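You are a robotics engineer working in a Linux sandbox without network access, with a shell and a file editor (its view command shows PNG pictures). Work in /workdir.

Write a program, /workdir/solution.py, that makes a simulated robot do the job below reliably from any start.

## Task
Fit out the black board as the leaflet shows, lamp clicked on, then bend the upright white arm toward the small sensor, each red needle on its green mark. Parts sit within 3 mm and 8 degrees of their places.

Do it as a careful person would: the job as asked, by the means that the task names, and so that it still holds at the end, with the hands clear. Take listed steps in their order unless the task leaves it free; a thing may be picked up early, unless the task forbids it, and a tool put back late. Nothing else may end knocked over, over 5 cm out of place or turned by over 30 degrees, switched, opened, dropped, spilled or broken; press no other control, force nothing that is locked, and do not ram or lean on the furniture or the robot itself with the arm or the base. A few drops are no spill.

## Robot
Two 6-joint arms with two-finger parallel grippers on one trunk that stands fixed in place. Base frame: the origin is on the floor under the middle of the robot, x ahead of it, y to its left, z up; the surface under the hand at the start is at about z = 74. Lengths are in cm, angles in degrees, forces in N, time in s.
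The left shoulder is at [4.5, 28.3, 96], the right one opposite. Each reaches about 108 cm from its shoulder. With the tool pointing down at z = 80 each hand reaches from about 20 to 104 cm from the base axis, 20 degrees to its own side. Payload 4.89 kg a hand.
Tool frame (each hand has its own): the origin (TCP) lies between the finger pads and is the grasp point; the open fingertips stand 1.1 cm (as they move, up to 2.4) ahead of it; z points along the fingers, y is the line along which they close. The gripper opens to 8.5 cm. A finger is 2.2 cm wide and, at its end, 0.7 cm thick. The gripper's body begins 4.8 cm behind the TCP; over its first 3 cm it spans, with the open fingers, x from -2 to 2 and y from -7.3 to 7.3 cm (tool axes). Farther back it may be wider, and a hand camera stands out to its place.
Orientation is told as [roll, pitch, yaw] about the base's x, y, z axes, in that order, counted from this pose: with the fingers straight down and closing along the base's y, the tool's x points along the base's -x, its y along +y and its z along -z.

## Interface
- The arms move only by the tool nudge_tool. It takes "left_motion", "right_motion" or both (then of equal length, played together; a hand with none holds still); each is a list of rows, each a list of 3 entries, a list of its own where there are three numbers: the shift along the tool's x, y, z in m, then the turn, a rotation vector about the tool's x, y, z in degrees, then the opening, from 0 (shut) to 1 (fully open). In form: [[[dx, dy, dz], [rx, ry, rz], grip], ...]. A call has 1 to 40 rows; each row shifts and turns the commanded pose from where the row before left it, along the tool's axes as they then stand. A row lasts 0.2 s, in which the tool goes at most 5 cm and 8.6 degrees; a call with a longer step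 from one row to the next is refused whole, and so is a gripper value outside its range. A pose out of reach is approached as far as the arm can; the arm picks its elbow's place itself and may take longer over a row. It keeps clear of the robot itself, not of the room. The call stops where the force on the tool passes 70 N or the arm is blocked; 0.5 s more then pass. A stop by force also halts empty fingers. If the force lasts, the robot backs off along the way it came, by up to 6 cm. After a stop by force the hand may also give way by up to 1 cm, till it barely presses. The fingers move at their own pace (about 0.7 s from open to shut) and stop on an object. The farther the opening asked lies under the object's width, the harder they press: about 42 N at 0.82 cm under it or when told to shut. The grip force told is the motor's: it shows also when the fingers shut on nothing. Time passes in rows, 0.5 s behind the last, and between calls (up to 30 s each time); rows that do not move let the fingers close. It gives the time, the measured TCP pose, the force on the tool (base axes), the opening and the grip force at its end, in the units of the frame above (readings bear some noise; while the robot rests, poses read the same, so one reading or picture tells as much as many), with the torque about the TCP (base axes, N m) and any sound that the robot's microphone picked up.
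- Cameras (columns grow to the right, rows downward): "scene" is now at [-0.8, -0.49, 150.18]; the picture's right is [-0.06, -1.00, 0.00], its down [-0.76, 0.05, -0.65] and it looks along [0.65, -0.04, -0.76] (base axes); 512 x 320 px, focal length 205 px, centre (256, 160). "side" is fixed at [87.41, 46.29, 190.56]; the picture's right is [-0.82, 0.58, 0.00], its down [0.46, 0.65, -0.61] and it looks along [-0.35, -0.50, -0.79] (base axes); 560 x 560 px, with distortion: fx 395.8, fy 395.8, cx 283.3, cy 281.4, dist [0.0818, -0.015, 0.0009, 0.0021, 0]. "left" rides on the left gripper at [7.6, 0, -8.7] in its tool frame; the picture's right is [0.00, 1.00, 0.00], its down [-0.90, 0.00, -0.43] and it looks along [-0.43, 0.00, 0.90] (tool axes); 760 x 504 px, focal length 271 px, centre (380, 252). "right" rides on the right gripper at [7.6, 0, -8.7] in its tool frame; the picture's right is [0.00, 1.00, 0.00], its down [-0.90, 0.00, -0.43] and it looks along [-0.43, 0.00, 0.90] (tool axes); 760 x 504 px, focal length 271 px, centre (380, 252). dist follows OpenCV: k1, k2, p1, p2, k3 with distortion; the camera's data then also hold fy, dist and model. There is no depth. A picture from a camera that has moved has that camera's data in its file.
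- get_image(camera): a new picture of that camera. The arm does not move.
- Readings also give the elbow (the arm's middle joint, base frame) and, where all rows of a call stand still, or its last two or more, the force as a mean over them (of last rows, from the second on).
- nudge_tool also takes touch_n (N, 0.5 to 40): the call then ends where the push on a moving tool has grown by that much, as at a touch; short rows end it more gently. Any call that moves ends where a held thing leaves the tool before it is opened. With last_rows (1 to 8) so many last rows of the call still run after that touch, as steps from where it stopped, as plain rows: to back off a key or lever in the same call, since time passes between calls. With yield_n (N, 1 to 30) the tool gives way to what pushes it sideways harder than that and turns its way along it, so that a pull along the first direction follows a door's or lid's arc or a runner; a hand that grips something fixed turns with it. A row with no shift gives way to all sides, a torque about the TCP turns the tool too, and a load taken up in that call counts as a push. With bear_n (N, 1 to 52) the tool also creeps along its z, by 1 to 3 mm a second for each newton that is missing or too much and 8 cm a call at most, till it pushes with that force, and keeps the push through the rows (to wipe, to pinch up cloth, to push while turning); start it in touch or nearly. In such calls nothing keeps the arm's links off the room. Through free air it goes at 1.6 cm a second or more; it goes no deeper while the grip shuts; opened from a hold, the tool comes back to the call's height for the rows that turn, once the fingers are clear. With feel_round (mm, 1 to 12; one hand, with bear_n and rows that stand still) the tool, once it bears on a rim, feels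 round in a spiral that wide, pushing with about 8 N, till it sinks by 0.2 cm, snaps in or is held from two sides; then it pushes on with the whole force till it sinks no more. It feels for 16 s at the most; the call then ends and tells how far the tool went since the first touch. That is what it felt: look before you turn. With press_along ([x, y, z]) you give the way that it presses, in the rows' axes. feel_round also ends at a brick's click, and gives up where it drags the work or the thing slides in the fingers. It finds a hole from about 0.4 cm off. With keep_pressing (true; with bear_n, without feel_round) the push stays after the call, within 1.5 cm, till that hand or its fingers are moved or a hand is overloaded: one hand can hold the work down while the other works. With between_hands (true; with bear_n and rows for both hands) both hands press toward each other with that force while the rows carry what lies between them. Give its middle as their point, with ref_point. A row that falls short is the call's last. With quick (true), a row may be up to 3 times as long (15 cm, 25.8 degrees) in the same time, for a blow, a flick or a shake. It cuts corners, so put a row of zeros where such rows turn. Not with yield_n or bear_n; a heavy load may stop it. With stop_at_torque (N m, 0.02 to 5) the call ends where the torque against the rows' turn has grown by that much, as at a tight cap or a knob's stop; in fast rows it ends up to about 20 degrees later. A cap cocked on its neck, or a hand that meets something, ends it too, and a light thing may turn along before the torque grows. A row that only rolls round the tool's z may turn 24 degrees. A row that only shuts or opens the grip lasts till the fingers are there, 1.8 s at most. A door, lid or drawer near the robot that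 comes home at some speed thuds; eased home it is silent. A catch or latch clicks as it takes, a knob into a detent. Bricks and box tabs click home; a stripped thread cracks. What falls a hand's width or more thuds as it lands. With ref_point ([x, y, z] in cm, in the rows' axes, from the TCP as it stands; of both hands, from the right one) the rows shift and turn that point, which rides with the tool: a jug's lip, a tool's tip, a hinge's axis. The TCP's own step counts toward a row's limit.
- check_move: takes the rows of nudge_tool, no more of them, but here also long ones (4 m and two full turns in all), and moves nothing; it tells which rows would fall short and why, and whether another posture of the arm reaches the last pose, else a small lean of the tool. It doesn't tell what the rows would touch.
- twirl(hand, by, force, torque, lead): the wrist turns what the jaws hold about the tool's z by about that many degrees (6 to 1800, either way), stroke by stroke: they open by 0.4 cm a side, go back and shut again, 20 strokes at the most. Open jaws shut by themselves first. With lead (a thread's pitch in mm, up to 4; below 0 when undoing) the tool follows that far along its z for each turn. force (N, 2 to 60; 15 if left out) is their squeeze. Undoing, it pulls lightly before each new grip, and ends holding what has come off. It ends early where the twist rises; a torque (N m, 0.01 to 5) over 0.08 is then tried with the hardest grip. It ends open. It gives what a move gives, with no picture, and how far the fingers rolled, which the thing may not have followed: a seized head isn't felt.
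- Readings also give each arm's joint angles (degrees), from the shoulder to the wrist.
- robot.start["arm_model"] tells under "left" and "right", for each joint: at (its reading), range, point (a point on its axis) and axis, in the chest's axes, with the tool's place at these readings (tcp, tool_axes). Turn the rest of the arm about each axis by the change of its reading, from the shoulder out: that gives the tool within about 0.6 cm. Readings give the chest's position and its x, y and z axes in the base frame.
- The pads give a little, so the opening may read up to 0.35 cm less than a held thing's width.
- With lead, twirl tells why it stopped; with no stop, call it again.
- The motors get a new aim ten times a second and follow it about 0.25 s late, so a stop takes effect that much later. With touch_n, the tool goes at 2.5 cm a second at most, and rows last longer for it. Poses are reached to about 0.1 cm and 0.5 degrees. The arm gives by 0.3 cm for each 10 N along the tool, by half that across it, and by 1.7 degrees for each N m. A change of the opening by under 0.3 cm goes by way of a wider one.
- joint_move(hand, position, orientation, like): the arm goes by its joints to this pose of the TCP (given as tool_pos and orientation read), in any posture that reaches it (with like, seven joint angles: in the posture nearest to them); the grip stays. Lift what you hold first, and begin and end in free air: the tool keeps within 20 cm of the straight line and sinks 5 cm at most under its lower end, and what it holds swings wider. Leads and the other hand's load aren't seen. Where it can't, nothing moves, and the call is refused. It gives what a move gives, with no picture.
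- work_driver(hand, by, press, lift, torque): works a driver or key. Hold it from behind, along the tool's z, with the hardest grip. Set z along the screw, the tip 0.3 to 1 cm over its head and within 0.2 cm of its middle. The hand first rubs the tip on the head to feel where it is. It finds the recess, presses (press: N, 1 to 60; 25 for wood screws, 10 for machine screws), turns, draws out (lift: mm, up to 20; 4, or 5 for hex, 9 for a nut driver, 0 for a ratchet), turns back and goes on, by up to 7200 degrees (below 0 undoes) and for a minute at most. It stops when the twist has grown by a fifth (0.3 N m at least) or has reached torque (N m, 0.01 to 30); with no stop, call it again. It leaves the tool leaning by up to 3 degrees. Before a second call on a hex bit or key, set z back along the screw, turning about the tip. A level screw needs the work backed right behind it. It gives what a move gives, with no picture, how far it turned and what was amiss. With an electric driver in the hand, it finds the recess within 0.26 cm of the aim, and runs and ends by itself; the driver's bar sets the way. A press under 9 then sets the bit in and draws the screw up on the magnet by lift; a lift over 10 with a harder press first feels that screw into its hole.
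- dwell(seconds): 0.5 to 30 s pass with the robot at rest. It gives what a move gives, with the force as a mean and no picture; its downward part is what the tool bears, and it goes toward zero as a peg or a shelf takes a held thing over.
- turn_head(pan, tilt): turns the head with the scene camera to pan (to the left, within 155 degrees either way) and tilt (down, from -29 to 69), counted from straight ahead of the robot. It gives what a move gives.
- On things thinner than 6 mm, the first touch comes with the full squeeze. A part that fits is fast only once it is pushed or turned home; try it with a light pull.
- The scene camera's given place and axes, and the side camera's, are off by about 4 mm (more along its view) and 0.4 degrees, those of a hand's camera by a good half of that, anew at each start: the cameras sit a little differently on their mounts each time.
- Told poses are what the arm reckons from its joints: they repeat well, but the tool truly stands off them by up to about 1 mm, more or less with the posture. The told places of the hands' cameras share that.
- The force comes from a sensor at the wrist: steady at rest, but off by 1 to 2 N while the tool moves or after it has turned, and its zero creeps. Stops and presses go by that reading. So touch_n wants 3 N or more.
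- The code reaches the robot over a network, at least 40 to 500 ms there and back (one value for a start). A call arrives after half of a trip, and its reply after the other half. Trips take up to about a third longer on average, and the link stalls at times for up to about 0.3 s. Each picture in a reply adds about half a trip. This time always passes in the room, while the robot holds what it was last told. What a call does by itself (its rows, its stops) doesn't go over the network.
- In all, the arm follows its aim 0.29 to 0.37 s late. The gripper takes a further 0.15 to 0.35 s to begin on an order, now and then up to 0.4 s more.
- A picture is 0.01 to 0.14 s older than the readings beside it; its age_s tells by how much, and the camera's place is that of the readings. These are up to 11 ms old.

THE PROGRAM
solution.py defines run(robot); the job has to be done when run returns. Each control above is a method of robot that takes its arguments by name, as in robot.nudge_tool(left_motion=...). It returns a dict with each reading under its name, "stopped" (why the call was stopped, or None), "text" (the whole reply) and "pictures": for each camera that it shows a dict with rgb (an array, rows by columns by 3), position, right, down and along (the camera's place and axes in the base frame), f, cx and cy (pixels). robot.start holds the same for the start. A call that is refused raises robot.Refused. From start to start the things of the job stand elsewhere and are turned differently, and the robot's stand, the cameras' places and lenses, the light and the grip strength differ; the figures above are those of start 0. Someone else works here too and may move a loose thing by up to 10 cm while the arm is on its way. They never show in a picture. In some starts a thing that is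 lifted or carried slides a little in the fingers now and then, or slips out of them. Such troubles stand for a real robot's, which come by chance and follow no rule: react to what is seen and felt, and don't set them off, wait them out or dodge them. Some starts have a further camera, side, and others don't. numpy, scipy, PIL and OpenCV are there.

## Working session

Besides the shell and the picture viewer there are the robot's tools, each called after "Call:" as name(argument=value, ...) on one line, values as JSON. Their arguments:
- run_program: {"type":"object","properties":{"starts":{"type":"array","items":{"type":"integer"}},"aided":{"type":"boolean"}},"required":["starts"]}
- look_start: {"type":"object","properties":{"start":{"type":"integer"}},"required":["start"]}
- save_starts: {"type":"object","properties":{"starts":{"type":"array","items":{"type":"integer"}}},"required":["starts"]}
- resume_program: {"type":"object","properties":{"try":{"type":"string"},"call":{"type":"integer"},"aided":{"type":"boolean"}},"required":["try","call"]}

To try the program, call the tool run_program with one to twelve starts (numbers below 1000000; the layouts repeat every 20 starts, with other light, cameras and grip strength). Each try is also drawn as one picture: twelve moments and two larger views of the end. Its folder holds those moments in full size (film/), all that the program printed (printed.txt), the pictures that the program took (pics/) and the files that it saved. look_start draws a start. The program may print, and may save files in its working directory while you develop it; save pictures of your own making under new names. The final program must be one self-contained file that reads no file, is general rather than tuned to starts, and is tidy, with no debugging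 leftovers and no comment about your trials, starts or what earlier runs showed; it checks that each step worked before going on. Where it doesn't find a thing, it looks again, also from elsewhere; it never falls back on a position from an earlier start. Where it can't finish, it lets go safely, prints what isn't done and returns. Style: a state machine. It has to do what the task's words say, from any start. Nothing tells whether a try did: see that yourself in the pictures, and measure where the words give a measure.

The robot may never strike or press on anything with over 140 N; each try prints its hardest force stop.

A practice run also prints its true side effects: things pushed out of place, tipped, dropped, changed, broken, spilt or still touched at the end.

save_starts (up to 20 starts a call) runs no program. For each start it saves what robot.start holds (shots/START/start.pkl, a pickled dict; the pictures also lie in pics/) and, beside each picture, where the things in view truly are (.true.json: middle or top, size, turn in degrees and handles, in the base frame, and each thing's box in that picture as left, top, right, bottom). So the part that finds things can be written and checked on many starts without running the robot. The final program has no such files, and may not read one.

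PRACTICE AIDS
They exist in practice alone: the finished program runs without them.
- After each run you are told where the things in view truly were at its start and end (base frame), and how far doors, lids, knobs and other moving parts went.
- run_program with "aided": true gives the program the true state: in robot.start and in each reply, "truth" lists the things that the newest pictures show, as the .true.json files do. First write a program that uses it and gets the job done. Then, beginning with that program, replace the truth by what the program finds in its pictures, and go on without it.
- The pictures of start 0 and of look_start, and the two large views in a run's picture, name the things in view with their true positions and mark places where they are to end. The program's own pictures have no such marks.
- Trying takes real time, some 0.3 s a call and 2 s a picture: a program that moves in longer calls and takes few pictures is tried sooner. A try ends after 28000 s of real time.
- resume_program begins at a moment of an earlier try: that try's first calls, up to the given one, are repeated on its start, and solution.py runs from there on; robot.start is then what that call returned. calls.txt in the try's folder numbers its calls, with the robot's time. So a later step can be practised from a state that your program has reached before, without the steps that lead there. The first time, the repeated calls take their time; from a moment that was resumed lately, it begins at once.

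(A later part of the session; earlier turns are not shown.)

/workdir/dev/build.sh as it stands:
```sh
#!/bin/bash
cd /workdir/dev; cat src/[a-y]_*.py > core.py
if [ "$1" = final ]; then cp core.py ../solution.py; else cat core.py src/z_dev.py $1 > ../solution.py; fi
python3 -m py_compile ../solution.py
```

```bash
cd /workdir/dev; cat src/c_robot.py
```

```text
# ---------------------------------------------------------------- the room and the robot

FULL_OPEN = 8.5
CAMERA = shift(7.6, 0, -8.7) @ turn(Y, -25.6) @ turn(Z, 90)     # in the tool's frame
TRAVEL_MARGIN = 0.6


def fingertip(opening):
    """How far the fingertips, which swing on links, stand ahead of the TCP."""
    return np.sqrt(5.7 ** 2 - (opening / 2 - 0.55) ** 2) - 3.23


def hand_balls(opening):
    """Balls (x, y, z, radius, margin included) round the hand, in the tool's frame."""
    tip = fingertip(opening)
    balls = [(0, 0, -6.8, 2.3), (0, 0, -11, 5), (0, 0, -15, 5.5), (0, 0, -19, 5.5),
             (8.2, 0, -10, 3.2), (5, 0, -11.5, 2.5)]
    for side in (-1, 1):
        for back, radius in ((0.35, 0.35), (1.2, 0.5), (2.2, 0.65), (3.4, 0.9)):
            balls += [(edge * (1.1 - radius), side * (opening / 2 + radius), tip - back, radius + 0.2)
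                      for edge in (-1, 0, 1)]
        balls += [(0, side * (opening / 2 + 1.4), tip - 5.2, 1.9),
                  (0, side * 2.7, -6.8, 2.4), (0, side * 5.2, -6, 2.7), (0, side * 3.5, -10, 3.5)]
    return np.array(balls)


def part_balls(part, pose):
    """Balls at the corners, edges and faces of a part."""
    points = lattice(*[(-1, 0, 1)] * 3) * (np.array(part.size) / 2 - 0.5)
    return np.c_[place(pose, points), np.full(len(points), 0.6)]


class Room:
    """What is known of the things on the table."""

    def __init__(self):
        self.board = None
        self.leaflet = None                 # in the board's frame
        self.parts = {}
        self.angles = [0.0] * len(JOINTS)

    def boxes(self, without=None, angles=None):
        """Poses and sizes of the boxes round everything but the given part."""
        boxes = [(self.board @ shift(0, 0, -BOARD_SIZE[2] - 10), (200, 300, 20)),
                 (self.board @ shift(0, 0, -BOARD_SIZE[2] / 2), BOARD_SIZE)]
        boxes += [(self.board @ shift(*middle), size) for middle, size in FITTINGS]
        boxes += [(pose, part.size) for part, pose in self.parts.items() if part is not without]
        for index, joint in enumerate(JOINTS):
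            link = link_pose(self.board, angles or self.angles, index)
            boxes += [(link @ shift(*middle), size) for middle, size in joint.boxes]
        if self.leaflet is not None:
            ridge = self.board @ self.leaflet @ turn(Y, LEAFLET_LEAN) @ shift(0, 0, LEAFLET_SLANT)
            boxes += [(ridge @ turn(Y, fold) @ shift(0, 0, -LEAFLET_SLANT / 2),
                       (1.5, LEAFLET_WIDTH + 3, LEAFLET_SLANT + 1)) for fold in (0, -2 * LEAFLET_LEAN)]
        return tuple(np.array(column, float) for column in zip(*boxes))


def gaps(centres, radii, boxes):
    """The distance from each ball to the nearest box."""
    poses, sizes = boxes
    local = (centres.reshape(1, -1, 3) - poses[:, None, :3, 3]) @ poses[:, :3, :3]
    beyond = np.abs(local) - sizes[:, None] / 2
    distance = norm(np.maximum(beyond, 0), axis=2) + np.minimum(beyond.max(axis=2), 0)
    return distance.min(axis=0).reshape(centres.shape[:-1]) - radii


class Skeleton:
    """The shape of one of the robot's arms, elbow up, for any pose of its tool."""

    def __init__(self, model, chest):
        base, shoulder, _, elbow, wrist, knuckle, flange = np.array(model["point"])
        across = np.array(model["axis"][1])
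        self.base = base + chest
        self.offsets = [(point - base) @ across for point in (shoulder, elbow, knuckle)]
        self.upper = norm(np.cross(elbow - shoulder, across))
        self.fore = norm(wrist - elbow)
        self.neck = abs((flange - knuckle) @ model["axis"][5])
        self.hand = (model["tcp"] - knuckle) @ model["tool_axes"][2]

    def balls(self, tools):
        """For each pose: centres of balls round the arm, their radii, and scores that fall
        below zero where the wrist is wound up, lies in line, or is too near or too far."""
        pointing = tools[:, :3, 2]
        head = tools[:, :3, 3] - self.hand * pointing - self.base
        swing = (np.arctan2(head[:, 1], head[:, 0])
                 - np.arcsin(self.offsets[2] / np.maximum(norm(head[:, :2], axis=1), 15)))
        out = np.c_[np.cos(swing), np.sin(swing), 0 * swing]
        across = np.cross(Z, out)
        neck = np.cross(pointing, across)
        square = norm(neck, axis=1)
        neck /= square[:, None] + 1e-9
        knuckle = head - self.neck * neck
        ahead, up = np.sum(knuckle * out, axis=1), knuckle[:, 2]
        span = np.hypot(ahead, up)
        slope = np.arctan2(up, ahead) + np.arccos(np.clip(
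            (span ** 2 + self.upper ** 2 - self.fore ** 2) / (2 * span * self.upper), -1, 1))
        elbow = self.upper * (np.cos(slope)[:, None] * out + np.sin(slope)[:, None] * Z)
        upper_side, fore_side, hand_side = (offset * across for offset in self.offsets)
        wrist = knuckle - hand_side + fore_side
        links = ((upper_side, elbow + upper_side, 4, 8.0), (elbow + fore_side, wrist, 8, 6.5),
                 (1.15 * wrist - 0.15 * knuckle, knuckle, 4, 7.0), (knuckle - neck, head, 3, 7.0))
        centres = np.concatenate([np.linspace(a, b, count, axis=1) for a, b, count, _ in links], axis=1)
        radii = np.concatenate([[radius] * count for *_, count, radius in links])
        wound = np.degrees(np.arccos(np.clip(np.sum(-neck * tools[:, :3, 0], axis=1), -1, 1)))
        spare = np.c_[168 - wound, 100 * (square - 0.4), 10 * (ahead - 15), 10 * (span - 24),
                      10 * (self.upper + self.fore - 1.0 - span)]
        return centres + self.base, radii, spare


class Link:
    """The connection to the robot, with its newest readings."""

    def __init__(self, robot):
        self.robot = robot
        self.readings = dict(robot.start)
        self.snapped = False                # the lamp was heard to snap on, and not to pop off since

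    def call(self, control, **arguments):
        try:
            reply = getattr(self.robot, control)(**arguments)
        except self.robot.Refused as refusal:
            raise Trouble(f"{control} was refused: {refusal}") from refusal
        self.readings.update(reply)
        for sound in re.findall("snap|click|pop", str(reply.get("heard"))):
            self.snapped = sound != "pop"
        return reply

    def picture(self, camera, mount=np.eye(4)):
        return Picture(self.call("get_image", camera=camera)["pictures"][camera], mount)


class Hand:
    """One of the robot's arms with its gripper and camera."""

    def __init__(self, link, room, side):
        self.link, self.room, self.side = link, room, side
        self.skeleton = Skeleton(link.readings["arm_model"][side], link.readings["chest position"])
        self.outward = np.sign(self.skeleton.base[1])
        self.rest = shift(*self.skeleton.base) @ shift(44, 16 * self.outward, 8) @ DOWN
        self.opening = min(self.width, FULL_OPEN)
        self.mount = np.eye(4)
        self.board = None                   # as this arm's joints and camera reckon it
        self.part = None                    # the part in the fingers
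        self.held = None                    # and its pose in the tool's frame

    @property
    def pose(self):
        pose = shift(*self.link.readings[f"{self.side}_tool_pos"])
        angles = self.link.readings[f"{self.side}_orientation"]
        pose[:3, :3] = Rotation.from_euler("xyz", angles, degrees=True).as_matrix()
        return pose @ DOWN

    @property
    def width(self):
        return self.link.readings[f"{self.side}_width"]

    @property
    def force(self):
        return np.array(self.link.readings[f"{self.side}_force"])

    def picture(self):
        return self.link.picture(self.side, self.mount)

    def play(self, steps, **options):
        """Run steps of the tool; tells why they were stopped, or None."""
        rows = [[(step[:3] / 100).tolist(), step[3:].tolist(), self.opening / FULL_OPEN] for step in steps]
        for first in range(0, len(rows), 40):
            reply = self.link.call("nudge_tool", **{f"{self.side}_motion": rows[first:first + 40]}, **options)
            if reply["stopped"]:
                return reply["stopped"]
        return None

    def stand(self, rows, **options):
        return self.play(np.zeros((rows, 6)), **options)

    def grip(self, opening):
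        self.opening = min(opening, FULL_OPEN)
        self.stand(1)

    def feel_along(self, way, pace=3.5, **options):
        """Go straight from pose to pose and settle; tells why it was stopped, or None."""
        poses = [self.pose]
        for goal in way:
            poses += line(poses[-1], goal, pace, 8)
        return self.play([*map(step_between, poses, poses[1:]), np.zeros(6)], **options)

    def follow(self, way, pace=3.5, **options):
        stopped = self.feel_along(way, pace, **options)
        if stopped or not near(self.pose, way[-1], 1.0, 5):
            raise Trouble(f"the {self.side} hand fell short: {stopped or 'out of reach'}")

    def home_in(self, goal, within):
        """Correct the pose until the spot between the fingertips is about this near to its goal."""
        tips = shift(0, 0, 3)
        for allowed in within * np.linspace(1, 2.5, 6):
            if near(self.pose @ tips, goal @ tips, allowed, 0.4 + 5 * allowed):
                break
            self.follow([goal], 1.0)

    def gaps(self, tools, balls, boxes):
        """The gap of each ball, and to each limit of reach, (columns) at each pose of the tool (rows)."""
        tools = np.array(tools)
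        centres, radii, spare = self.skeleton.balls(tools)
        own = balls[:, :3] @ tools[:, :3, :3].transpose(0, 2, 1) + tools[:, None, :3, 3]
        to_resting_hand = np.abs(tools[:, 1, 3] + self.rest[1, 3]) - 23
        return np.c_[gaps(np.hstack([own, centres]), np.r_[balls[:, 3], radii], boxes), spare, to_resting_hand]

    def fits(self, tools, opening, boxes, margin=0.0):
        return self.gaps(tools, hand_balls(opening), boxes).min() >= margin

    def route(self, goal):
        """Poses that lead to the goal clear of all that is known; none if there is no way."""
        start, boxes = self.pose, self.room.boxes(without=self.part)
        balls = hand_balls(self.width)
        if self.part:
            balls = np.vstack([balls, part_balls(self.part, self.held)])
        ends = np.minimum(self.gaps([start, goal], balls, boxes) - 0.1, TRAVEL_MARGIN)
        if ends[1].min() < -0.3:
            return []

        def free(a, b):
            poses = np.array(line(a, b, 1.0, 5))
            away = [norm(poses[:, :3, 3] - end[:3, 3], axis=1)[:, None] for end in (start, goal)]
            needed = np.minimum(ends[0] + 0.1 * away[0], ends[1] + 0.1 * away[1])
            return np.all(self.gaps(poses, balls, boxes) >= np.minimum(needed, 2 * TRAVEL_MARGIN))

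        ways = ([start, *stops, goal] for stops in self.detours(start, goal))
        ways = (way for way in ways
                if np.all(self.gaps(way, balls, boxes) >= ends.min(axis=0)) and all(map(free, way, way[1:])))
        if self.part:
            ways = iter(sorted((lowered(way, free) for way in itertools.islice(ways, 7)), key=self.fall))
        return next(ways, [])[1:]

    def fall(self, way):
        """The height of the held part over the table, summed along a way; near the edge it counts more."""
        poses = np.array([pose for a, b in zip(way, way[1:]) for pose in line(a, b, 1.0, 5)])
        spots = (inv(self.room.board) @ poses @ self.held)[:, :3, 3]
        heights = spots[:, 2] + 1 - self.part.size[2] / 2 + 5 * np.maximum(-16 - spots[:, 0], 0)
        return (5 + heights[1:] ** 2) @ norm(np.diff(spots, axis=0), axis=1)

    def detours(self, start, goal):
        """Lists of poses to pass through, from none to ever wider ways round."""
        yield []
        ahead = turn(Z, heading(goal[:3, 3] - self.skeleton.base)) @ DOWN
        halfway = start @ motion(step_between(start, goal) / 2)
        across = turn(Z, heading(goal[:3, 3] - start[:3, 3]))[:3, 1]
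        for rise, aside in itertools.product((0, 2, 4, 8), (0, -5, 5, -10, 10)):
            top = max(start[2, 3], goal[2, 3]) + rise
            first, last = raised(start, top - start[2, 3]), raised(goal, top - goal[2, 3])
            for middle in [halfway] if near(moved_to(ahead, halfway[:3, 3]), halfway, 1, 30) else [halfway, ahead]:
                yield [first, moved_to(middle, (first[:3, 3] + last[:3, 3]) / 2 + aside * across), last]
        chance = np.random.default_rng(0)
        for spread in np.linspace(4, 25, 500):
            stops = []
            for share in np.sort(chance.random(chance.integers(1, 4))):
                spot = start[:3, 3] + share * (goal[:3, 3] - start[:3, 3])
                spot += spread * chance.uniform([-1.2, -1, -0.1], [0.6, 1, 1])
                stops.append(moved_to((start, ahead, goal)[int(2 * share + chance.random())], spot))
            yield [backed(start, spread / 2 * chance.random()), *stops,
                   backed(goal, spread / 2 * chance.random())]

    def travel(self, goal):
        """Go to a pose by a free way; with a part, gently and stretch by stretch."""
        way = self.route(goal)
        if not way:
            raise Trouble(f"the {self.side} hand has no free way")
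        if not self.part:
            self.follow(way)
            return
        width = self.width
        for first in range(0, len(way), 3):
            self.follow(way[first:first + 3], 2.2, touch_n=12)
            if abs(self.width - width) > 0.5:
                raise Trouble(f"the {self.part.name} has slipped")


def lowered(way, free):
    """A way, drawn down and taut as far as it stays free, so that what slips out cannot fall far."""
    way = [way[0], *(pose for a, b in zip(way, way[1:]) if not near(a, b, 0.01, 0.1) for pose in line(a, b, 4, 24))]
    for drop, index in itertools.product((0, 0, 0, 0, 0, 0, 2, 2, 2, 2, 2, 1, 0.5), range(1, len(way) - 1)):
        before, pose, after = way[index - 1:index + 2]
        halfway = before @ motion(step_between(before, after) / 2)
        for trial in (raised(halfway, pose[2, 3] - halfway[2, 3] - drop), raised(pose, -drop)):
            if all(free(end, raised(trial, -spare)) for end in (before, after) for spare in (0.3, 0)):
                way[index] = trial
                break
    return way


def in_view(tool, points):
    """Whether a hand camera shows these points clear of its own fingers."""
    seen = place(inv(tool @ CAMERA), points)
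    return np.all((np.abs(seen[:, 0]) < 1.2 * seen[:, 2])
                  & (seen[:, 1] < 0.12 * seen[:, 2]) & (seen[:, 1] > -0.85 * seen[:, 2]))


def vantages(points, yaws, slopes, distances):
    """Poses of the tool from which its camera looks down at the points by these slopes."""
    middle = shift(*np.mean(points, axis=0))
    for yaw, distance, slope, aside in itertools.product(yaws, distances, slopes, (5, 15, 25)):
        sight = middle @ turn(Z, yaw) @ turn(Y, slope - 90) @ DOWN
        tool = backed(sight, distance) @ turn(Y, -aside) @ turn(Z, 90) @ inv(CAMERA)
        if in_view(tool, points):
            yield tool
```

```bash
cd /workdir/dev; sed -n 1,300p src/d_job.py
```

```text
# ---------------------------------------------------------------- choosing a grasp

STAND_OFF = 5.0         # from where the hand looks at a part to where it grips
HOVER = 0.7             # from a part's foot to the rim of its seat while it is lined up


@dataclass
class Transfer:
    """How a part is to be taken, and where to."""
    hand: Hand
    grasp: np.ndarray       # the tool's pose in the part's frame
    width: float
    opening: float
    goal: np.ndarray        # the part's pose in the board's frame
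    final: bool             # into its seat, or just to a better place to take it from
    snags: int = 0


def grasps(part, source, goal, steepest):
    """Rank, width and pose (in the part's frame) of the grasps that lean little at both ends."""
    sides = [turn(Z, yaw) for yaw in range(0, 360, 20 if part.round else 90)]
    if not part.round:
        sides += [turn(X, 90), turn(X, -90)]
    for side, tilt in itertools.product(sides, range(-180, 180, 9)):
        tool = side @ turn(Y, tilt) @ DOWN
        leans = [180 - lean(pose @ tool) for pose in (source, goal)]
        if max(leans) > steepest:
            continue
        width = part.size[np.abs(side[:3, 1]).argmax()]
        for depth, aside in itertools.product(part.depths, (0,) if width == part.size[0] else (0, -0.8, 0.8)):
            rank = (round(norm(leans) / 20 - 2 * depth), -depth, width, abs(aside))
            yield rank, width, shift(aside, 0, 0) @ backed(tool, fingertip(width) - depth)


def awkwardness(tool):
    """Low where the hand's camera is on the robot's side and the wrist is little wound."""
    return heading(-tool[:3, 0]) ** 2


def can_work(hand, tool, width, opening, boxes):
    """Whether the hand can come to this pose, shut or open there, and leave again."""
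    return (hand.fits([tool, backed(tool, 2)], opening, boxes) and hand.fits([tool], width, boxes)
            and hand.fits([backed(tool, STAND_OFF), raised(tool, 4)], opening, boxes, TRAVEL_MARGIN))


def best_goal(hand, goals, grasp, width, boxes):
    """The goal at which the hand lets go of a part most easily, or None."""
    return next((goal for goal in sorted(goals, key=lambda goal: round(awkwardness(goal @ grasp)))
                 if can_work(hand, hand.room.board @ goal @ grasp, width, width + 1.0, boxes)), None)


def free_spots(room, part, roll=0):
    """Poses on the bare board, in its frame, with room for the fingers all round."""
    stance = turn(Y if part.round else X, roll)
    boxes = tuple(column[2:] for column in room.boxes(without=part))
    spots = lattice(np.arange(-7.0, 8), np.arange(-2.0, 13), [np.abs(stance[2, :3]) @ part.size / 2])
    spots = spots[gaps(place(room.board, spots * [1, 1, 0]), max(part.size) / 2 + 2.0, boxes) > 0]
    spots = sorted(spots, key=lambda spot: norm(spot[:2] - [-3, 2]))
    return [shift(*spot) @ turn(Z, yaw) @ stance for spot in spots[:25:6] for yaw in range(0, 360, 45)]


def moves(hands, room, part, source, goals, final=False):
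    """The transfers of a part from a pose to one of these goals, the best first."""
    if not goals:
        return
    boxes, choices = room.boxes(without=part), []
    for hand, slack, (rank, width, grasp) in itertools.product(
            hands, (2.4, 1.2), grasps(part, source, goals[0], 4 if final else 65)):
        cost = (awkwardness(source @ grasp) + 1000 * norm(source[:3, 3] - hand.skeleton.base)
                + (min(awkwardness(goal @ grasp) for goal in goals) if final else 0))
        choices.append(((*rank, -slack, cost), hand, grasp, width, width + slack))
    for _, hand, grasp, width, opening in sorted(choices, key=lambda choice: choice[0]):
        if can_work(hand, source @ grasp, width, opening, boxes):
            goal = best_goal(hand, goals, grasp, width, boxes)
            if goal is not None:
                yield Transfer(hand, grasp, width, opening, goal, final)


def transfers(hands, room, part):
    """The ways to move a part, the best first: into its seat, else upright, else less overturned."""
    source, upright = room.parts[part], free_spots(room, part)
    seats = [part.seat @ turn(Z, yaw) for yaw in range(0, 360, 20 if part.round else 180)]
    yield from moves(hands, room, part, source, seats, final=True)
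    yield from moves(hands, room, part, source, upright)
    for roll in (90, -90) if lean(source) > 60 else ():
        lying = [goal for goal in free_spots(room, part, roll)[:8]
                 if any(moves(hands, room, part, room.board @ goal, upright))]
        yield from moves(hands, room, part, source, lying)
    if lean(source) > 150:
        elsewhere = [goal for goal in free_spots(room, part, 180) if not near(room.board @ goal, source, 10, 30)]
        yield from moves(hands, room, part, source, elsewhere)


# ---------------------------------------------------------------- the job

class State(Enum):
    SURVEY = auto()
    CALIBRATE = auto()
    NEXT_STEP = auto()
    SEARCH = auto()
    APPROACH = auto()
    GRASP = auto()
    CARRY = auto()
    ALIGN = auto()
    INSERT = auto()
    CHECK_HOLD = auto()
    SET_DOWN = auto()
    RELEASE = auto()
    CHECK_PART = auto()
    PRESS_LAMP = auto()
    READ_DIAL = auto()
    BEND = auto()
    INSPECT = auto()
    RECOVER = auto()
    GIVE_UP = auto()
    DONE = auto()


class Job:
    """The state machine. Each state is the method of its name and returns the next state."""

    TRIES = 14              # for each part and each joint
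    TROUBLES = 20           # in all
    MID_MARK = 1.8          # degrees from the middle of a green mark: aimed for
    ON_MARK = 2.8           # and still well within it

    def __init__(self, robot):
        self.link = Link(robot)
        self.room = Room()
        self.hands = [Hand(self.link, self.room, side) for side in ("right", "left")]
        self.hand = self.hands[0]           # the working hand
        self.part = self.joint = None       # the step in hand
        self.transfer = None
        self.hover = None                   # the tool's pose with the part lined up over its seat
        self.done = {}                      # parts with their poses on the board, joints with their angles
        self.marks = {}
        self.uninspected = list(PARTS)
        self.tries = Counter()
        self.fumbles = 0                    # since the last move that worked: each asks for another way
        self.alignments = self.troubles = 0

    def run(self):
        state = State.SURVEY
        while state is not State.DONE:
            try:
                state = getattr(self, state.name.lower())()
            except Exception as trouble:
                print(f"{state.name}: {trouble}")
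                self.troubles += 1
                state = State.RECOVER if self.troubles < self.TROUBLES else State.GIVE_UP

    # ------------------------------------------------------------ shared moves

    def use(self, hand):
        """Make this the working hand; the other one goes to rest first."""
        if hand is not self.hand:
            self.park()
            self.hand = hand

    def park(self):
        if not near(self.hand.pose, self.hand.rest, 2, 5):
            self.hand.travel(self.hand.rest)

    def look_from(self, tools, hands):
        """A picture from the first of these poses that one of the hands can get to, or None."""
        tools, boxes = list(tools), self.room.boxes()
        for hand in hands:
            fitting = (tool for tool in tools if hand.fits([tool], hand.width, boxes, TRAVEL_MARGIN))
            for tool in itertools.islice(fitting, 4):
                if hand.route(tool):
                    self.use(hand)
                    hand.travel(tool)
                    return hand.picture()
        return None

    def note_other_parts(self, picture):
        """Note where the loose parts stand whose turn has not come, so as to keep clear of them."""
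        for part in PARTS:
            if part is not self.part and part not in self.done:
                pose = find_upright(picture, part, self.hand.board)
                if pose is not None:
                    self.room.parts[part] = levelled(part, pose, self.hand.board)

    def spent(self, step):
        self.tries[step] += 1
        return self.tries[step] > self.TRIES

    # ------------------------------------------------------------ getting to know the table

    def survey(self):
        """Find the board with the head's camera, clear the view, and find the leaflet."""
        around = shift(65, 0, TABLE_HEIGHT + BOARD_SIZE[2])
        for gaze in (None, (0, 50), (20, 50), (-20, 50)):
            if gaze:
                self.link.call("turn_head", pan=gaze[0], tilt=gaze[1])
            board = find_board(self.link.picture("scene"), around, 40, range(-40, 41, 2), 2)
            if board is None:
                continue
            self.room.board = board
            for hand in self.hands:
                self.use(hand)
            self.park()
            picture = self.link.picture("scene")
            board = find_board(picture, board, 4, np.arange(-4, 4.1, 0.5), 4)
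            leaflet = None if board is None else find_leaflet(picture, board)
            if leaflet is not None:
                self.room.board, self.room.leaflet = board, inv(board) @ leaflet
                break
        if self.room.board is None:
            raise Trouble("the board does not show")
        return State.CALIBRATE

    def calibrate(self):
        """Look at the board from several sides with each hand, to learn how its camera sits."""
        for hand in reversed(self.hands):
            if hand.board is not None:
                continue
            self.use(hand)
            hand.grip(FULL_OPEN)
            pictures = []
            for height, yaw, pitch in ((20, 0, 0), (10, -70, 0), (10, 0, -25), (10, 70, 0)):
                spots = lattice((-3, -7, -11, -15), 5 * hand.outward + np.array([0, 4, -4]),
                                [height + self.troubles % 5])
                tools = [self.room.board @ shift(*spot) @ turn(Z, yaw) @ turn(Y, pitch) @ DOWN for spot in spots]
                pictures += filter(None, [self.look_from(tools, [hand])])
            if len(pictures) < 3:
                raise Trouble(f"the {hand.side} camera does not get over the board")
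            board = find_board(pictures[0], self.room.board, 4, np.arange(-4, 4.1, 0.5), 6)
            if board is None:
                raise Trouble(f"the {hand.side} camera does not show the board")
            hand.mount, hand.board = calibrate_camera(pictures, board)
            self.room.board = hand.board
            for picture in pictures:
                self.note_other_parts(picture)
        return State.NEXT_STEP

    def next_step(self):
        """Find every part first, then take the leaflet's steps in their order."""
        unseen = [part for part in PARTS if part not in self.room.parts]
        self.part = next((part for part in unseen or PARTS if part not in self.done), None)
        self.joint = next((joint for joint in JOINTS if joint not in self.done), None)
        if self.part:
            return State.SEARCH if unseen else State.APPROACH
        if not self.link.snapped:
            return State.PRESS_LAMP
        return State.READ_DIAL if self.joint else State.INSPECT

    def study(self, spot, hand, follow_up=True):
        """Look at a spot from all sides: the pose of the part if it is near there, else None."""
        part, pictures = self.part, []
        for yaws in ((-45, 0, 45), (90, 135, -90, -135)):
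            for yaw in yaws:
                tools = vantages(spot + 2.5 * CORNERS, [yaw], (52, 66), (18, 24, 30))
                pictures += filter(None, [self.look_from(tools, [hand])])
            pose = find_fallen(pictures, part, hand.board)
            if pose is not None and lean(pose) < 4 and len(pictures) > 2:
                return pose
        hint = next(colour_spots(pictures, part, hand.board), [spot])[0] if pose is None else pose[:3, 3]
        if follow_up and norm(hint - spot) > 6:
            closer = self.study(hint, hand, follow_up=False)
            pose = pose if closer is None else closer
        if pose is None and part.dark and len(pictures) > 2:
            return find_dark_box(pictures, part, hand.board, spot)
        return pose

    def search(self):
        """Look for the part where it was last seen, then all round the board."""
        part, board = self.part, self.room.board
        last = place(inv(board), self.room.parts.get(part, board)[:3, 3])
        around = sorted(lattice((-16, 6, 26), (-33, -11, 11, 33), [1]), key=lambda spot: norm(spot - last))
        for count, spot in enumerate(place(board, [[*last[:2], 1], *around])):
            hands = sorted(self.hands, key=lambda hand: norm(hand.skeleton.base - spot) - 8 * (hand is self.hand))
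            for hand in hands[:1] if count else hands:
                pose = self.study(spot, hand)
                if pose is None:
                    continue
                self.room.parts[part] = levelled(part, board @ inv(hand.board) @ pose, board)
                if in_seat(part, inv(board) @ self.room.parts[part]):
                    self.done[part] = part.seat
                return State.NEXT_STEP
        print(f"The {part.name} is nowhere to be seen.")
        return State.GIVE_UP

    # ------------------------------------------------------------ fitting a part

    def approach(self):
        """Choose hand and grasp, go over the part, and see that it is still there."""
        part, source = self.part, self.room.parts[self.part]
        if self.spent(part):
            return State.GIVE_UP
        choices = list(itertools.islice(transfers(self.hands, self.room, part), 1 + self.fumbles ** 2 // 2))
        if not choices:
            print(f"No hand can take the {part.name} where it is.")
            self.tries[part] += 4
            return State.SEARCH
        self.transfer, hand = choices[-1], choices[-1].hand
        self.use(hand)
        hand.grip(self.transfer.opening)
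```

```bash
cd /workdir/dev; sed -n 301,600p src/d_job.py; cat src/z_dev.py; cat st.sh
```

```text
        source = hand.board @ inv(self.room.board) @ source
        hand.travel(backed(source @ self.transfer.grasp, STAND_OFF))
        if lean(source) > 4:
            return State.GRASP
        picture = hand.picture()
        self.note_other_parts(picture)
        seen, share = fit_part([picture], part, source, RESTING, (0.8, 0.5, 0.3, 0.15, 0.12))
        if share < 0.5:
            return State.SEARCH
        self.room.parts[part] = self.room.board @ inv(hand.board) @ seen
        clear = hand.fits([self.room.parts[part] @ self.transfer.grasp], self.transfer.opening,
                          self.room.boxes(without=part), -0.1)
        return State.GRASP if clear and near(seen, source, 0.5, 8) else State.APPROACH

    def grasp(self):
        """Go down round the part, grip it, see that it is the way it was, and lift it."""
        hand, part = self.hand, self.part
        source = hand.board @ inv(self.room.board) @ self.room.parts[part]
        tool = source @ self.transfer.grasp
        hand.follow([backed(tool, STAND_OFF - 1), tool], 0.5, touch_n=6)
        hand.home_in(tool, 0.1)
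        if lean(source) < 4:
            picture = hand.picture()
            self.note_other_parts(picture)
            seen, share = fit_part([picture], part, source, RESTING)
            if share < 0.45 or not near(seen, source, 0.5, 10):
                raise Trouble(f"the {part.name} has moved")
        hand.grip(0)
        if abs(hand.width - self.transfer.width) > 0.45:
            raise Trouble(f"the fingers missed the {part.name}")
        hand.part, hand.held = part, inv(hand.pose) @ source
        hand.follow([raised(hand.pose, 2.2)], 1.0)
        self.alignments = 0
        return State.CARRY

    def hover_pose(self, board):
        """Where the tool holds the part just over its goal."""
        entry = self.part.entry if self.transfer.final else 0
        goal = self.transfer.goal
        if self.part is SENSOR and self.transfer.final:
            goal = self.done[NEST] @ inv(NEST.seat) @ goal
        return board @ raised(goal, entry + HOVER) @ inv(self.hand.held)

    def carry(self):
        self.hand.travel(raised(self.hover_pose(self.hand.board), 0.7))
        return State.ALIGN if self.transfer.final else State.SET_DOWN

    def held_well(self, picture):
        """Note how the part lies in the fingers; tells whether that is about as it was taken."""
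        held = find_held(picture, self.part, self.hand.pose, self.hand.held)
        if held is None:
            return False
        self.hand.held = held
        return near(held, inv(self.transfer.grasp), 1.0, 10)

    def align(self):
        """See the part in the fingers and the board in one picture, and line them up."""
        hand, part = self.hand, self.part
        self.alignments += 1
        if self.alignments > 6:
            raise Trouble(f"the {part.name} does not go in")
        picture, tool = hand.picture(), hand.pose
        if not self.held_well(picture):
            raise Trouble(f"the {part.name} has slid in the fingers")
        self.hover = self.hover_pose(board_in(picture, hand.board))
        if not near(tool, self.hover, 0.4, 4):
            hand.follow([self.hover], 0.5, touch_n=6)
            return State.ALIGN
        hand.home_in(self.hover, 0.03)
        return State.INSERT

    def insert(self):
        """Lower the part into its seat, feel for the way in if it stops short, and push it home."""
        hand, part = self.hand, self.part
        if part is LAMP:
            self.link.snapped = False

        def proud():
            return hand.pose[2, 3] - self.hover[2, 3] + HOVER + part.entry

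        hand.feel_along([raised(hand.pose, -proud() - 0.4)], 0.2, touch_n=5)
        if proud() > 0.3:
            hand.stand(2, bear_n=10, feel_round=2 + self.alignments // 4)
        if proud() < 0.35:
            return State.RELEASE
        hand.follow([raised(hand.pose, HOVER + part.entry - proud())], 0.5)
        return State.ALIGN

    def check_hold(self):
        """After a snag, lift the part: go on, or choose a free spot to take it anew from."""
        hand, transfer = self.hand, self.transfer
        hand.follow([raised(hand.pose, 2.0)], 1.0)
        if self.held_well(hand.picture()) and transfer.snags < 2:
            return State.CARRY
        transfer.final = False
        transfer.goal = best_goal(hand, free_spots(self.room, self.part), inv(hand.held), hand.width,
                                  self.room.boxes(without=self.part))
        if transfer.goal is None:
            raise Trouble(f"there is no free spot for the {self.part.name}")
        return State.CARRY

    def set_down(self):
        if not self.hand.feel_along([raised(self.hand.pose, -3.5)], 0.2, touch_n=4):
            raise Trouble(f"the {self.part.name} did not touch down")
        return State.RELEASE

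    def release(self):
        hand, part = self.hand, self.part
        self.room.parts[part] = self.room.board @ self.transfer.goal
        hand.grip(hand.width + 1.0)
        hand.part, self.fumbles = None, 0
        hand.follow([backed(hand.pose, STAND_OFF)], 1.5)
        if self.transfer.final:
            return State.CHECK_PART
        return State.APPROACH if lean(self.transfer.goal) < 4 else State.SEARCH

    def seated(self, picture, part):
        """The part's pose on the board, if the picture shows it in its seat, else None."""
        board = board_in(picture, self.hand.board)
        pose, share = fit_part([picture], part, board @ part.seat, RESTING, (0.25, 0.15, 0.12))
        return inv(board) @ pose if share > 0.5 and in_seat(part, inv(board) @ pose) else None

    def check_part(self):
        pose = self.seated(self.hand.picture(), self.part)
        if pose is None:
            return State.SEARCH
        self.done[self.part] = pose
        return State.NEXT_STEP

    def press_lamp(self):
        """Press on a lamp that has not clicked with the shut fingers; failing that, fit it anew."""
        self.part = LAMP
        del self.done[LAMP]
        top, boxes = shift(0, 0, LAMP.size[2] / 2), self.room.boxes(without=LAMP)
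        for hand, yaw in itertools.product(reversed(self.hands), (-90, -45, -135, 0, 180)):
            tool = backed(hand.board @ LAMP.seat @ top @ turn(Z, yaw) @ DOWN, fingertip(0))
            if can_work(hand, tool, 0, 4, boxes):
                self.use(hand)
                hand.travel(backed(tool, 2))
                hand.grip(0)
                hand.feel_along([backed(tool, -1)], 0.2, touch_n=15)
                hand.feel_along([backed(tool, 3)], 1.0)
                hand.grip(4)
                break
        return State.CHECK_PART if self.link.snapped else State.APPROACH

    # ------------------------------------------------------------ bending the teaching arm

    def measure_joint(self, joint):
        """Read a joint's dial, note its angle, and return how far it is from its mark.

        The far end of a link, which is the next dial or the red ball, gives the angle more finely.
        """
        index, angles = JOINTS.index(joint), self.room.angles

        def far_end(board):
            if joint is JOINTS[-1]:
                return link_pose(board, angles, index) @ BALL
            return dial_pose(board, angles, index + 1)

        rims = place(dial_pose(self.room.board, angles, index), ring(joint.radius + 0.5, 0, 0))
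        if index:
            rims = np.vstack([rims, place(far_end(self.room.board), ring(joint.radius + 0.3, 0, 0))])
        yaws = heading(self.room.board[:3, 0]) + angles[0] + np.roll([0, -15, 15, -30], -self.fumbles)
        slopes = (25, 35, 45) if index else (50, 40)
        picture = self.look_from(vantages(rims, yaws, slopes, (17, 20, 24, 28)), self.hands)
        if picture is None:
            raise Trouble(f"no camera gets in front of the {joint.name}'s dial")
        hub = dial = dial_pose(self.hand.board, angles, index)
        if index:
            dial = centre_dial(picture, dial, joint.radius)
        angles[index] = pointer_angle(picture, dial @ shift(0, 0, 0.08), joint.radius, RED)
        if joint not in self.marks:
            mark = pointer_angle(picture, dial, joint.radius, GREEN)
            tick = DIAL_TICK * round(mark / DIAL_TICK)
            self.marks[joint] = tick if abs(mark - tick) < 2 else mark
        if index:
            end = far_end(self.hand.board)
            if joint is JOINTS[-1]:
                end = centre_disc(picture, picture.rgb @ RED, end, BALL_RADIUS)
            else:
                end = centre_dial(picture, end, JOINTS[index + 1].radius)
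            angles[index] = heading(place(inv(dial if index > 1 else hub), end[:3, 3]))
        return self.marks[joint] - angles[index]

    def read_dial(self):
        allowed = self.MID_MARK if self.tries[self.joint] < 3 else self.ON_MARK - 0.3
        if abs(self.measure_joint(self.joint)) < allowed:
            self.done[self.joint] = self.marks[self.joint]
            return State.NEXT_STEP
        return State.GIVE_UP if self.spent(self.joint) else State.BEND

    def bend(self):
        """Take the joint's link and lead it round the joint's axis to the mark."""
        joint, index, angles = self.joint, JOINTS.index(self.joint), self.room.angles
        error = self.marks[joint] - angles[index]
        aim = self.marks[joint] + np.sign(error) * joint.lag
        sweep = [[*angles[:index], angle, *angles[index + 1:]]
                 for angle in np.linspace(angles[index], aim, int(abs(error) / 3) + 2)]
        rooms = [self.room.boxes(angles=stage) for stage in sweep]
        opening = joint.width + 3.4
        for hand, hold in itertools.product(self.hands, joint.holds):
            arc = [link_pose(hand.board, stage, index) @ hold for stage in sweep]
            if all(hand.fits([tool, backed(tool, 3), backed(tool, 7)], opening, boxes)
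                   for tool, boxes in zip(arc, rooms)):
                break
        else:
            raise Trouble(f"no hand can lead the {joint.name}")
        self.use(hand)
        hand.grip(opening)
        hand.travel(backed(arc[0], 7))
        hand.follow(arc[:1], 0.5, touch_n=8)
        hand.home_in(arc[0], 0.1)
        hand.grip(0)
        if abs(hand.width - joint.width) > 0.5:
            raise Trouble(f"the fingers missed the {joint.name}'s link")
        stopped = hand.feel_along(arc[1:], touch_n=40)
        self.room.angles = sweep[np.argmin([norm(tool - hand.pose) for tool in arc])]
        hand.grip(opening)
        hand.follow([backed(hand.pose, 7)], 1.5)
        if stopped:
            raise Trouble(f"the {joint.name} resists: {stopped}")
        return State.READ_DIAL

    # ------------------------------------------------------------ ending

    def inspect(self):
        """Look over all the work once more; what is not right is taken up again."""
        while self.uninspected:
            part = self.uninspected.pop(0)
            tools = vantages(place(self.room.board @ part.seat, 3 * CORNERS), (0, -45, 45), (55, 45), (22, 27))
            picture = self.look_from(tools, self.hands)
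            if picture is not None and self.seated(picture, part) is None:
                del self.done[part]
                self.part = part
                return State.SEARCH
        for self.joint in JOINTS:
            if abs(self.measure_joint(self.joint)) > self.ON_MARK:
                del self.done[self.joint]
                return State.NEXT_STEP
        self.park()
        if not self.link.snapped:
            return State.NEXT_STEP
        print("The board is fitted out and each needle is on its mark.")
        return State.DONE

    def let_go(self):
        """Set down what the working hand holds, open it and draw it back."""
        hand = self.hand
        if hand.part:
            if hand.width > 1.0:
                hand.feel_along([raised(hand.pose, -15)], 0.4, touch_n=4)
            pose = hand.pose @ hand.held
            if hand.width < 1.0:            # it fell a little before the hand came to a stop
                pose = line(pose, self.room.parts[hand.part], 6, 360)[0]
            self.room.parts[hand.part], hand.part = pose, None
        hand.grip(max(hand.opening, hand.width + 1.5) if hand.opening < 1 else hand.opening)
        hand.feel_along([backed(hand.pose, STAND_OFF)], 0.5, touch_n=10)

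    def recover(self):
        """Get the hand free after a step that did not work, and take that step up again."""
        if any(hand.board is None for hand in self.hands):
            return State.SURVEY
        slipped_out = self.hand.part and self.hand.width < 1.0
        if not slipped_out:
            self.fumbles += 1
        if self.hand.part and not slipped_out and self.transfer.snags < 2:
            self.transfer.snags += 1
            return State.CHECK_HOLD
        self.let_go()
        return State.SEARCH if self.part else State.NEXT_STEP

    def give_up(self):
        try:
            if self.room.board is not None:
                self.let_go()
                self.park()
        except Exception as trouble:
            print(f"GIVE_UP: {trouble}")
        print("Not done:", ", ".join(step.name for step in PARTS + JOINTS if step not in self.done) or "the last look")
        return State.DONE


def run(robot):
    Job(robot).run()


# ---- dev wrapper
import time as _time, pickle as _pickle
_LOG=open('log.txt','w')
np.set_printoptions(suppress=True,precision=2,linewidth=250)
def _log(*a): print(*a,file=_LOG,flush=True)
def _p(T): return 'None' if T is None else '%s yaw %.1f lean %.1f'%(T[:3,3],heading(T[:3,0]),lean(T))
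_call=Link.call; _N=[0,0]; _REC=[]; _JOB=[]
def _c(self,control,**a):
    r=_call(self,control,**a); _N[0]+=1
    s='left' if 'left_motion' in a else 'right'
    if control=='nudge_tool':
        _log('  #%d'%_N[0],s[0],len(a[s+'_motion']),{k:v for k,v in a.items() if 'motion' not in k} or '',r[s+'_tool_pos'],r[s+'_orientation'],'F',r[s+'_force'],'w',r[s+'_width'],(r['stopped'] or '')[11:75],r.get('heard') or '')
    elif control=='get_image':
        _N[1]+=1; j=_JOB[0]
        _log('  #%d PIC %d'%(_N[0],_N[1]),a['camera'],[(t['name'].split()[-1],t['now']) if 'now' in t else (t['name'].split()[-1],t['centre'],t['yaw'],t['tilt']) for t in r.get('truth',[]) if ('now' in t and not j.part and j.joint) or (j.part and j.part.name.replace('battery','pack')==t['name'].split()[-1])] or '')
        _REC.append(dict(n=_N[1],call=_N[0],cam=a['camera'],state=j._state,part=j.part and j.part.name,joint=j.joint and j.joint.name,mount=j.hand.mount,board=j.hand.board,rboard=j.room.board,tool=j.hand.pose,held=j.hand.held,width=j.hand.width,truth=r.get('truth'),angles=list(j.room.angles)))
        _pickle.dump(_REC,open('rec.pkl','wb'))
    return r
Link.call=_c
def _wrap(name):
    f=getattr(Job,name)
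    def g(self):
        _JOB[:]=[self]; self._state=name; t=_time.process_time()
        _log(name.upper(),self.part.name if self.part else self.joint.name if self.joint else '')
        try: return f(self)
        except Trouble as e: _log('!! TROUBLE',e); raise
        except Exception: import traceback; _log('!! CRASH',traceback.format_exc()); raise
        finally:
            if _time.process_time()-t>3: _log('   cpu %.1f'%(_time.process_time()-t))
    setattr(Job,name,g)
for _s in State:
    if _s is not State.DONE: _wrap(_s.name.lower())
def _trace(name,fmt):
    f=globals()[name]
    def g(*a,**k):
        r=f(*a,**k); m=fmt(r,*a)
        if m: _log('     ',name,m)
        return r
    globals()[name]=g
_trace('fit_part',lambda r,pics,part,*a:_JOB[0].part is part and len(pics)==1 and a[1] is not SWUNG and '%s %s share %.2f'%(part.name,_p(r[0]),r[1]) or _JOB[0]._state=='inspect' and '%s %s share %.2f'%(part.name,step_between(a[0],r[0]),r[1]))
_trace('search_plane',lambda r,*a:'%.2f %s'%(r[0],_p(r[1])))
_trace('calibrate_camera',lambda r,*a:'%s %s'%(step_between(np.eye(4),r[0]),_p(r[1])))
_trace('pointer_angle',lambda r,*a:'%.1f'%r)
_trace('centre_dial',lambda r,p,d,*a:'%s'%step_between(d,r)[:2])
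_trace('find_fallen',lambda r,p,*a:'%d %s'%(len(p),_p(r)))
_trace('find_dark_box',lambda r,p,*a:'%d %s'%(len(p),_p(r)))
_transfers=transfers
def transfers(*a):
    for r in _transfers(*a):
        _log('      transfer %s grasp %s w %.1f open %.1f goal %s final %s'%(r.hand.side,_p(r.grasp@DOWN),r.width,r.opening,_p(r.goal),r.final)); yield r
_mj=Job.measure_joint
def _m(self,j):
    e=_mj(self,j); t=[t['now'] for t in self.link.readings.get('truth') or [] if t['name'].endswith(j.name)]
    _log('      MEAS',self._state,j.name,'%.1f mark %.1f true'%(self.room.angles[JOINTS.index(j)],self.marks[j]),*t); return e
Job.measure_joint=_m
_trace('find_held',lambda r,p,part,tool,held:'None' if r is None else '%s'%step_between(inv(_JOB[0].transfer.grasp),r))
#!/bin/bash
for d in "$@"; do echo -n "== ${d##*_}: "; grep -E '^[A-Z]|!!' $d/log.txt | grep -vE '^(NEXT_STEP|SURVEY|CALIB|RELEASE|GRASP|CARRY|READ_DIAL|CHECK)' | sed -E 's/^APPROACH (..).*/A-\1/; s/^ALIGN.*/al/; s/^INSERT.*/IN/; s/^BEND (.).*/B\1/; s/^SEARCH (..).*/SEARCH-\1/; s/^SET_DOWN.*/SETDOWN/; s/ TROUBLE//; s/!! INJECT.*/INJ/; s/the (left|right) hand fell short: //; s/!! held thing left the tool//' | sed -E "s/RECOVER.*//; s/stopped in row [0-9]* \((left|right) hand\): //; s/; the commanded pose.*//; s/the held thing left the tool/DROP/" | cut -c1-60 | tr '\n' ' '; echo; done
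```

```bash
cd /workdir/dev; ./build.sh final; wc -l ../solution.py; ./st.sh ../runs/016_*; awk 'length>110' ../solution.py | wc -l; python3 -m pyflakes ../solution.py 2>&1 | head
```

```text
1516 ../solution.py
== start30: A-ba !! DROP  SEARCH-ba A-ba INJ !! DROP  !! there is no free spot for the battery  SEARCH-ba A-ba SETDOWN A-ba al al IN A-ne al al IN A-se A-se INJ !! DROP  SEARCH-se A-se al al IN A-la INJ !! the lamp has slipped  SEARCH-la A-la SETDOWN A-la al al IN Bt Bs Be Bw INSPECT  
== start41: A-ba al al IN A-ne al al IN A-se INJ !! DROP  SEARCH-se A-se SETDOWN A-se al al IN A-la INJ !! DROP  SEARCH-la A-la SETDOWN A-la al al IN Bt Bs Be Bw INSPECT  
== start42: A-ba INJ !! DROP  SEARCH-ba A-ba SETDOWN A-ba al al IN A-ne INJ al !! the nest has slid in the fingers  SETDOWN A-ne al al IN A-se INJ !! DROP  SEARCH-se A-se al al IN A-la INJ !! DROP  SETDOWN A-la A-la !! the lamp has moved  SEARCH-la A-la SETDOWN A-la al al IN Bt Bs Be Bw INSPECT  
== start46: A-ba INJ !! DROP  SEARCH-ba A-ba SETDOWN A-ba al al IN A-ne INJ !! DROP  SEARCH-ne A-ne al al IN A-se INJ !! the sensor has slipped  SEARCH-se A-se al al IN A-la INJ al !! the lamp has slid in the fingers  SETDOWN A-la al al IN Bt Bs Be Bw INSPECT  
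== start49: A-ba INJ !! DROP  SEARCH-ba A-ba al al IN A-ne INJ !! the nest has slipped  SEARCH-ne A-ne !! the force on the tool changed by as much as was asked  !! the force on the tool changed by as much as was asked  SEARCH-ne A-ne al al IN A-se INJ !! DROP  SEARCH-se A-se al al IN A-la INJ al al IN Bt Bs Be Bw INSPECT  
== start50: A-ba INJ !! DROP  SEARCH-ba A-ba al al IN A-ne al al IN A-se INJ !! the sensor has slipped  SEARCH-se A-se al al IN A-la INJ !! the force on the tool changed by as much as was asked  SETDOWN A-la A-la al al IN Bt Bs Be Bw INSPECT  
== start51: A-ba al al IN A-ne al al IN A-se INJ !! DROP  SEARCH-se A-se SETDOWN A-se al al IN A-la SETDOWN A-la INJ !! the force on the tool changed by as much as was asked  SETDOWN A-la SEARCH-la A-la SETDOWN A-la al al IN Bt Bs Be Bw INSPECT  
== start53: SEARCH-ba A-ba INJ !! DROP  !! DROP  SEARCH-ba A-ba !! the right hand has no free way  !! the right hand has no free way  !! the right hand has no free way  SEARCH-ba A-ba SETDOWN A-ba al al IN A-ne INJ al al IN A-se INJ !! DROP  SEARCH-se A-se al al IN A-la INJ al al IN Bt Bs Be Be Bw INSPECT  
12
python3.13: No module named pyflakes
```

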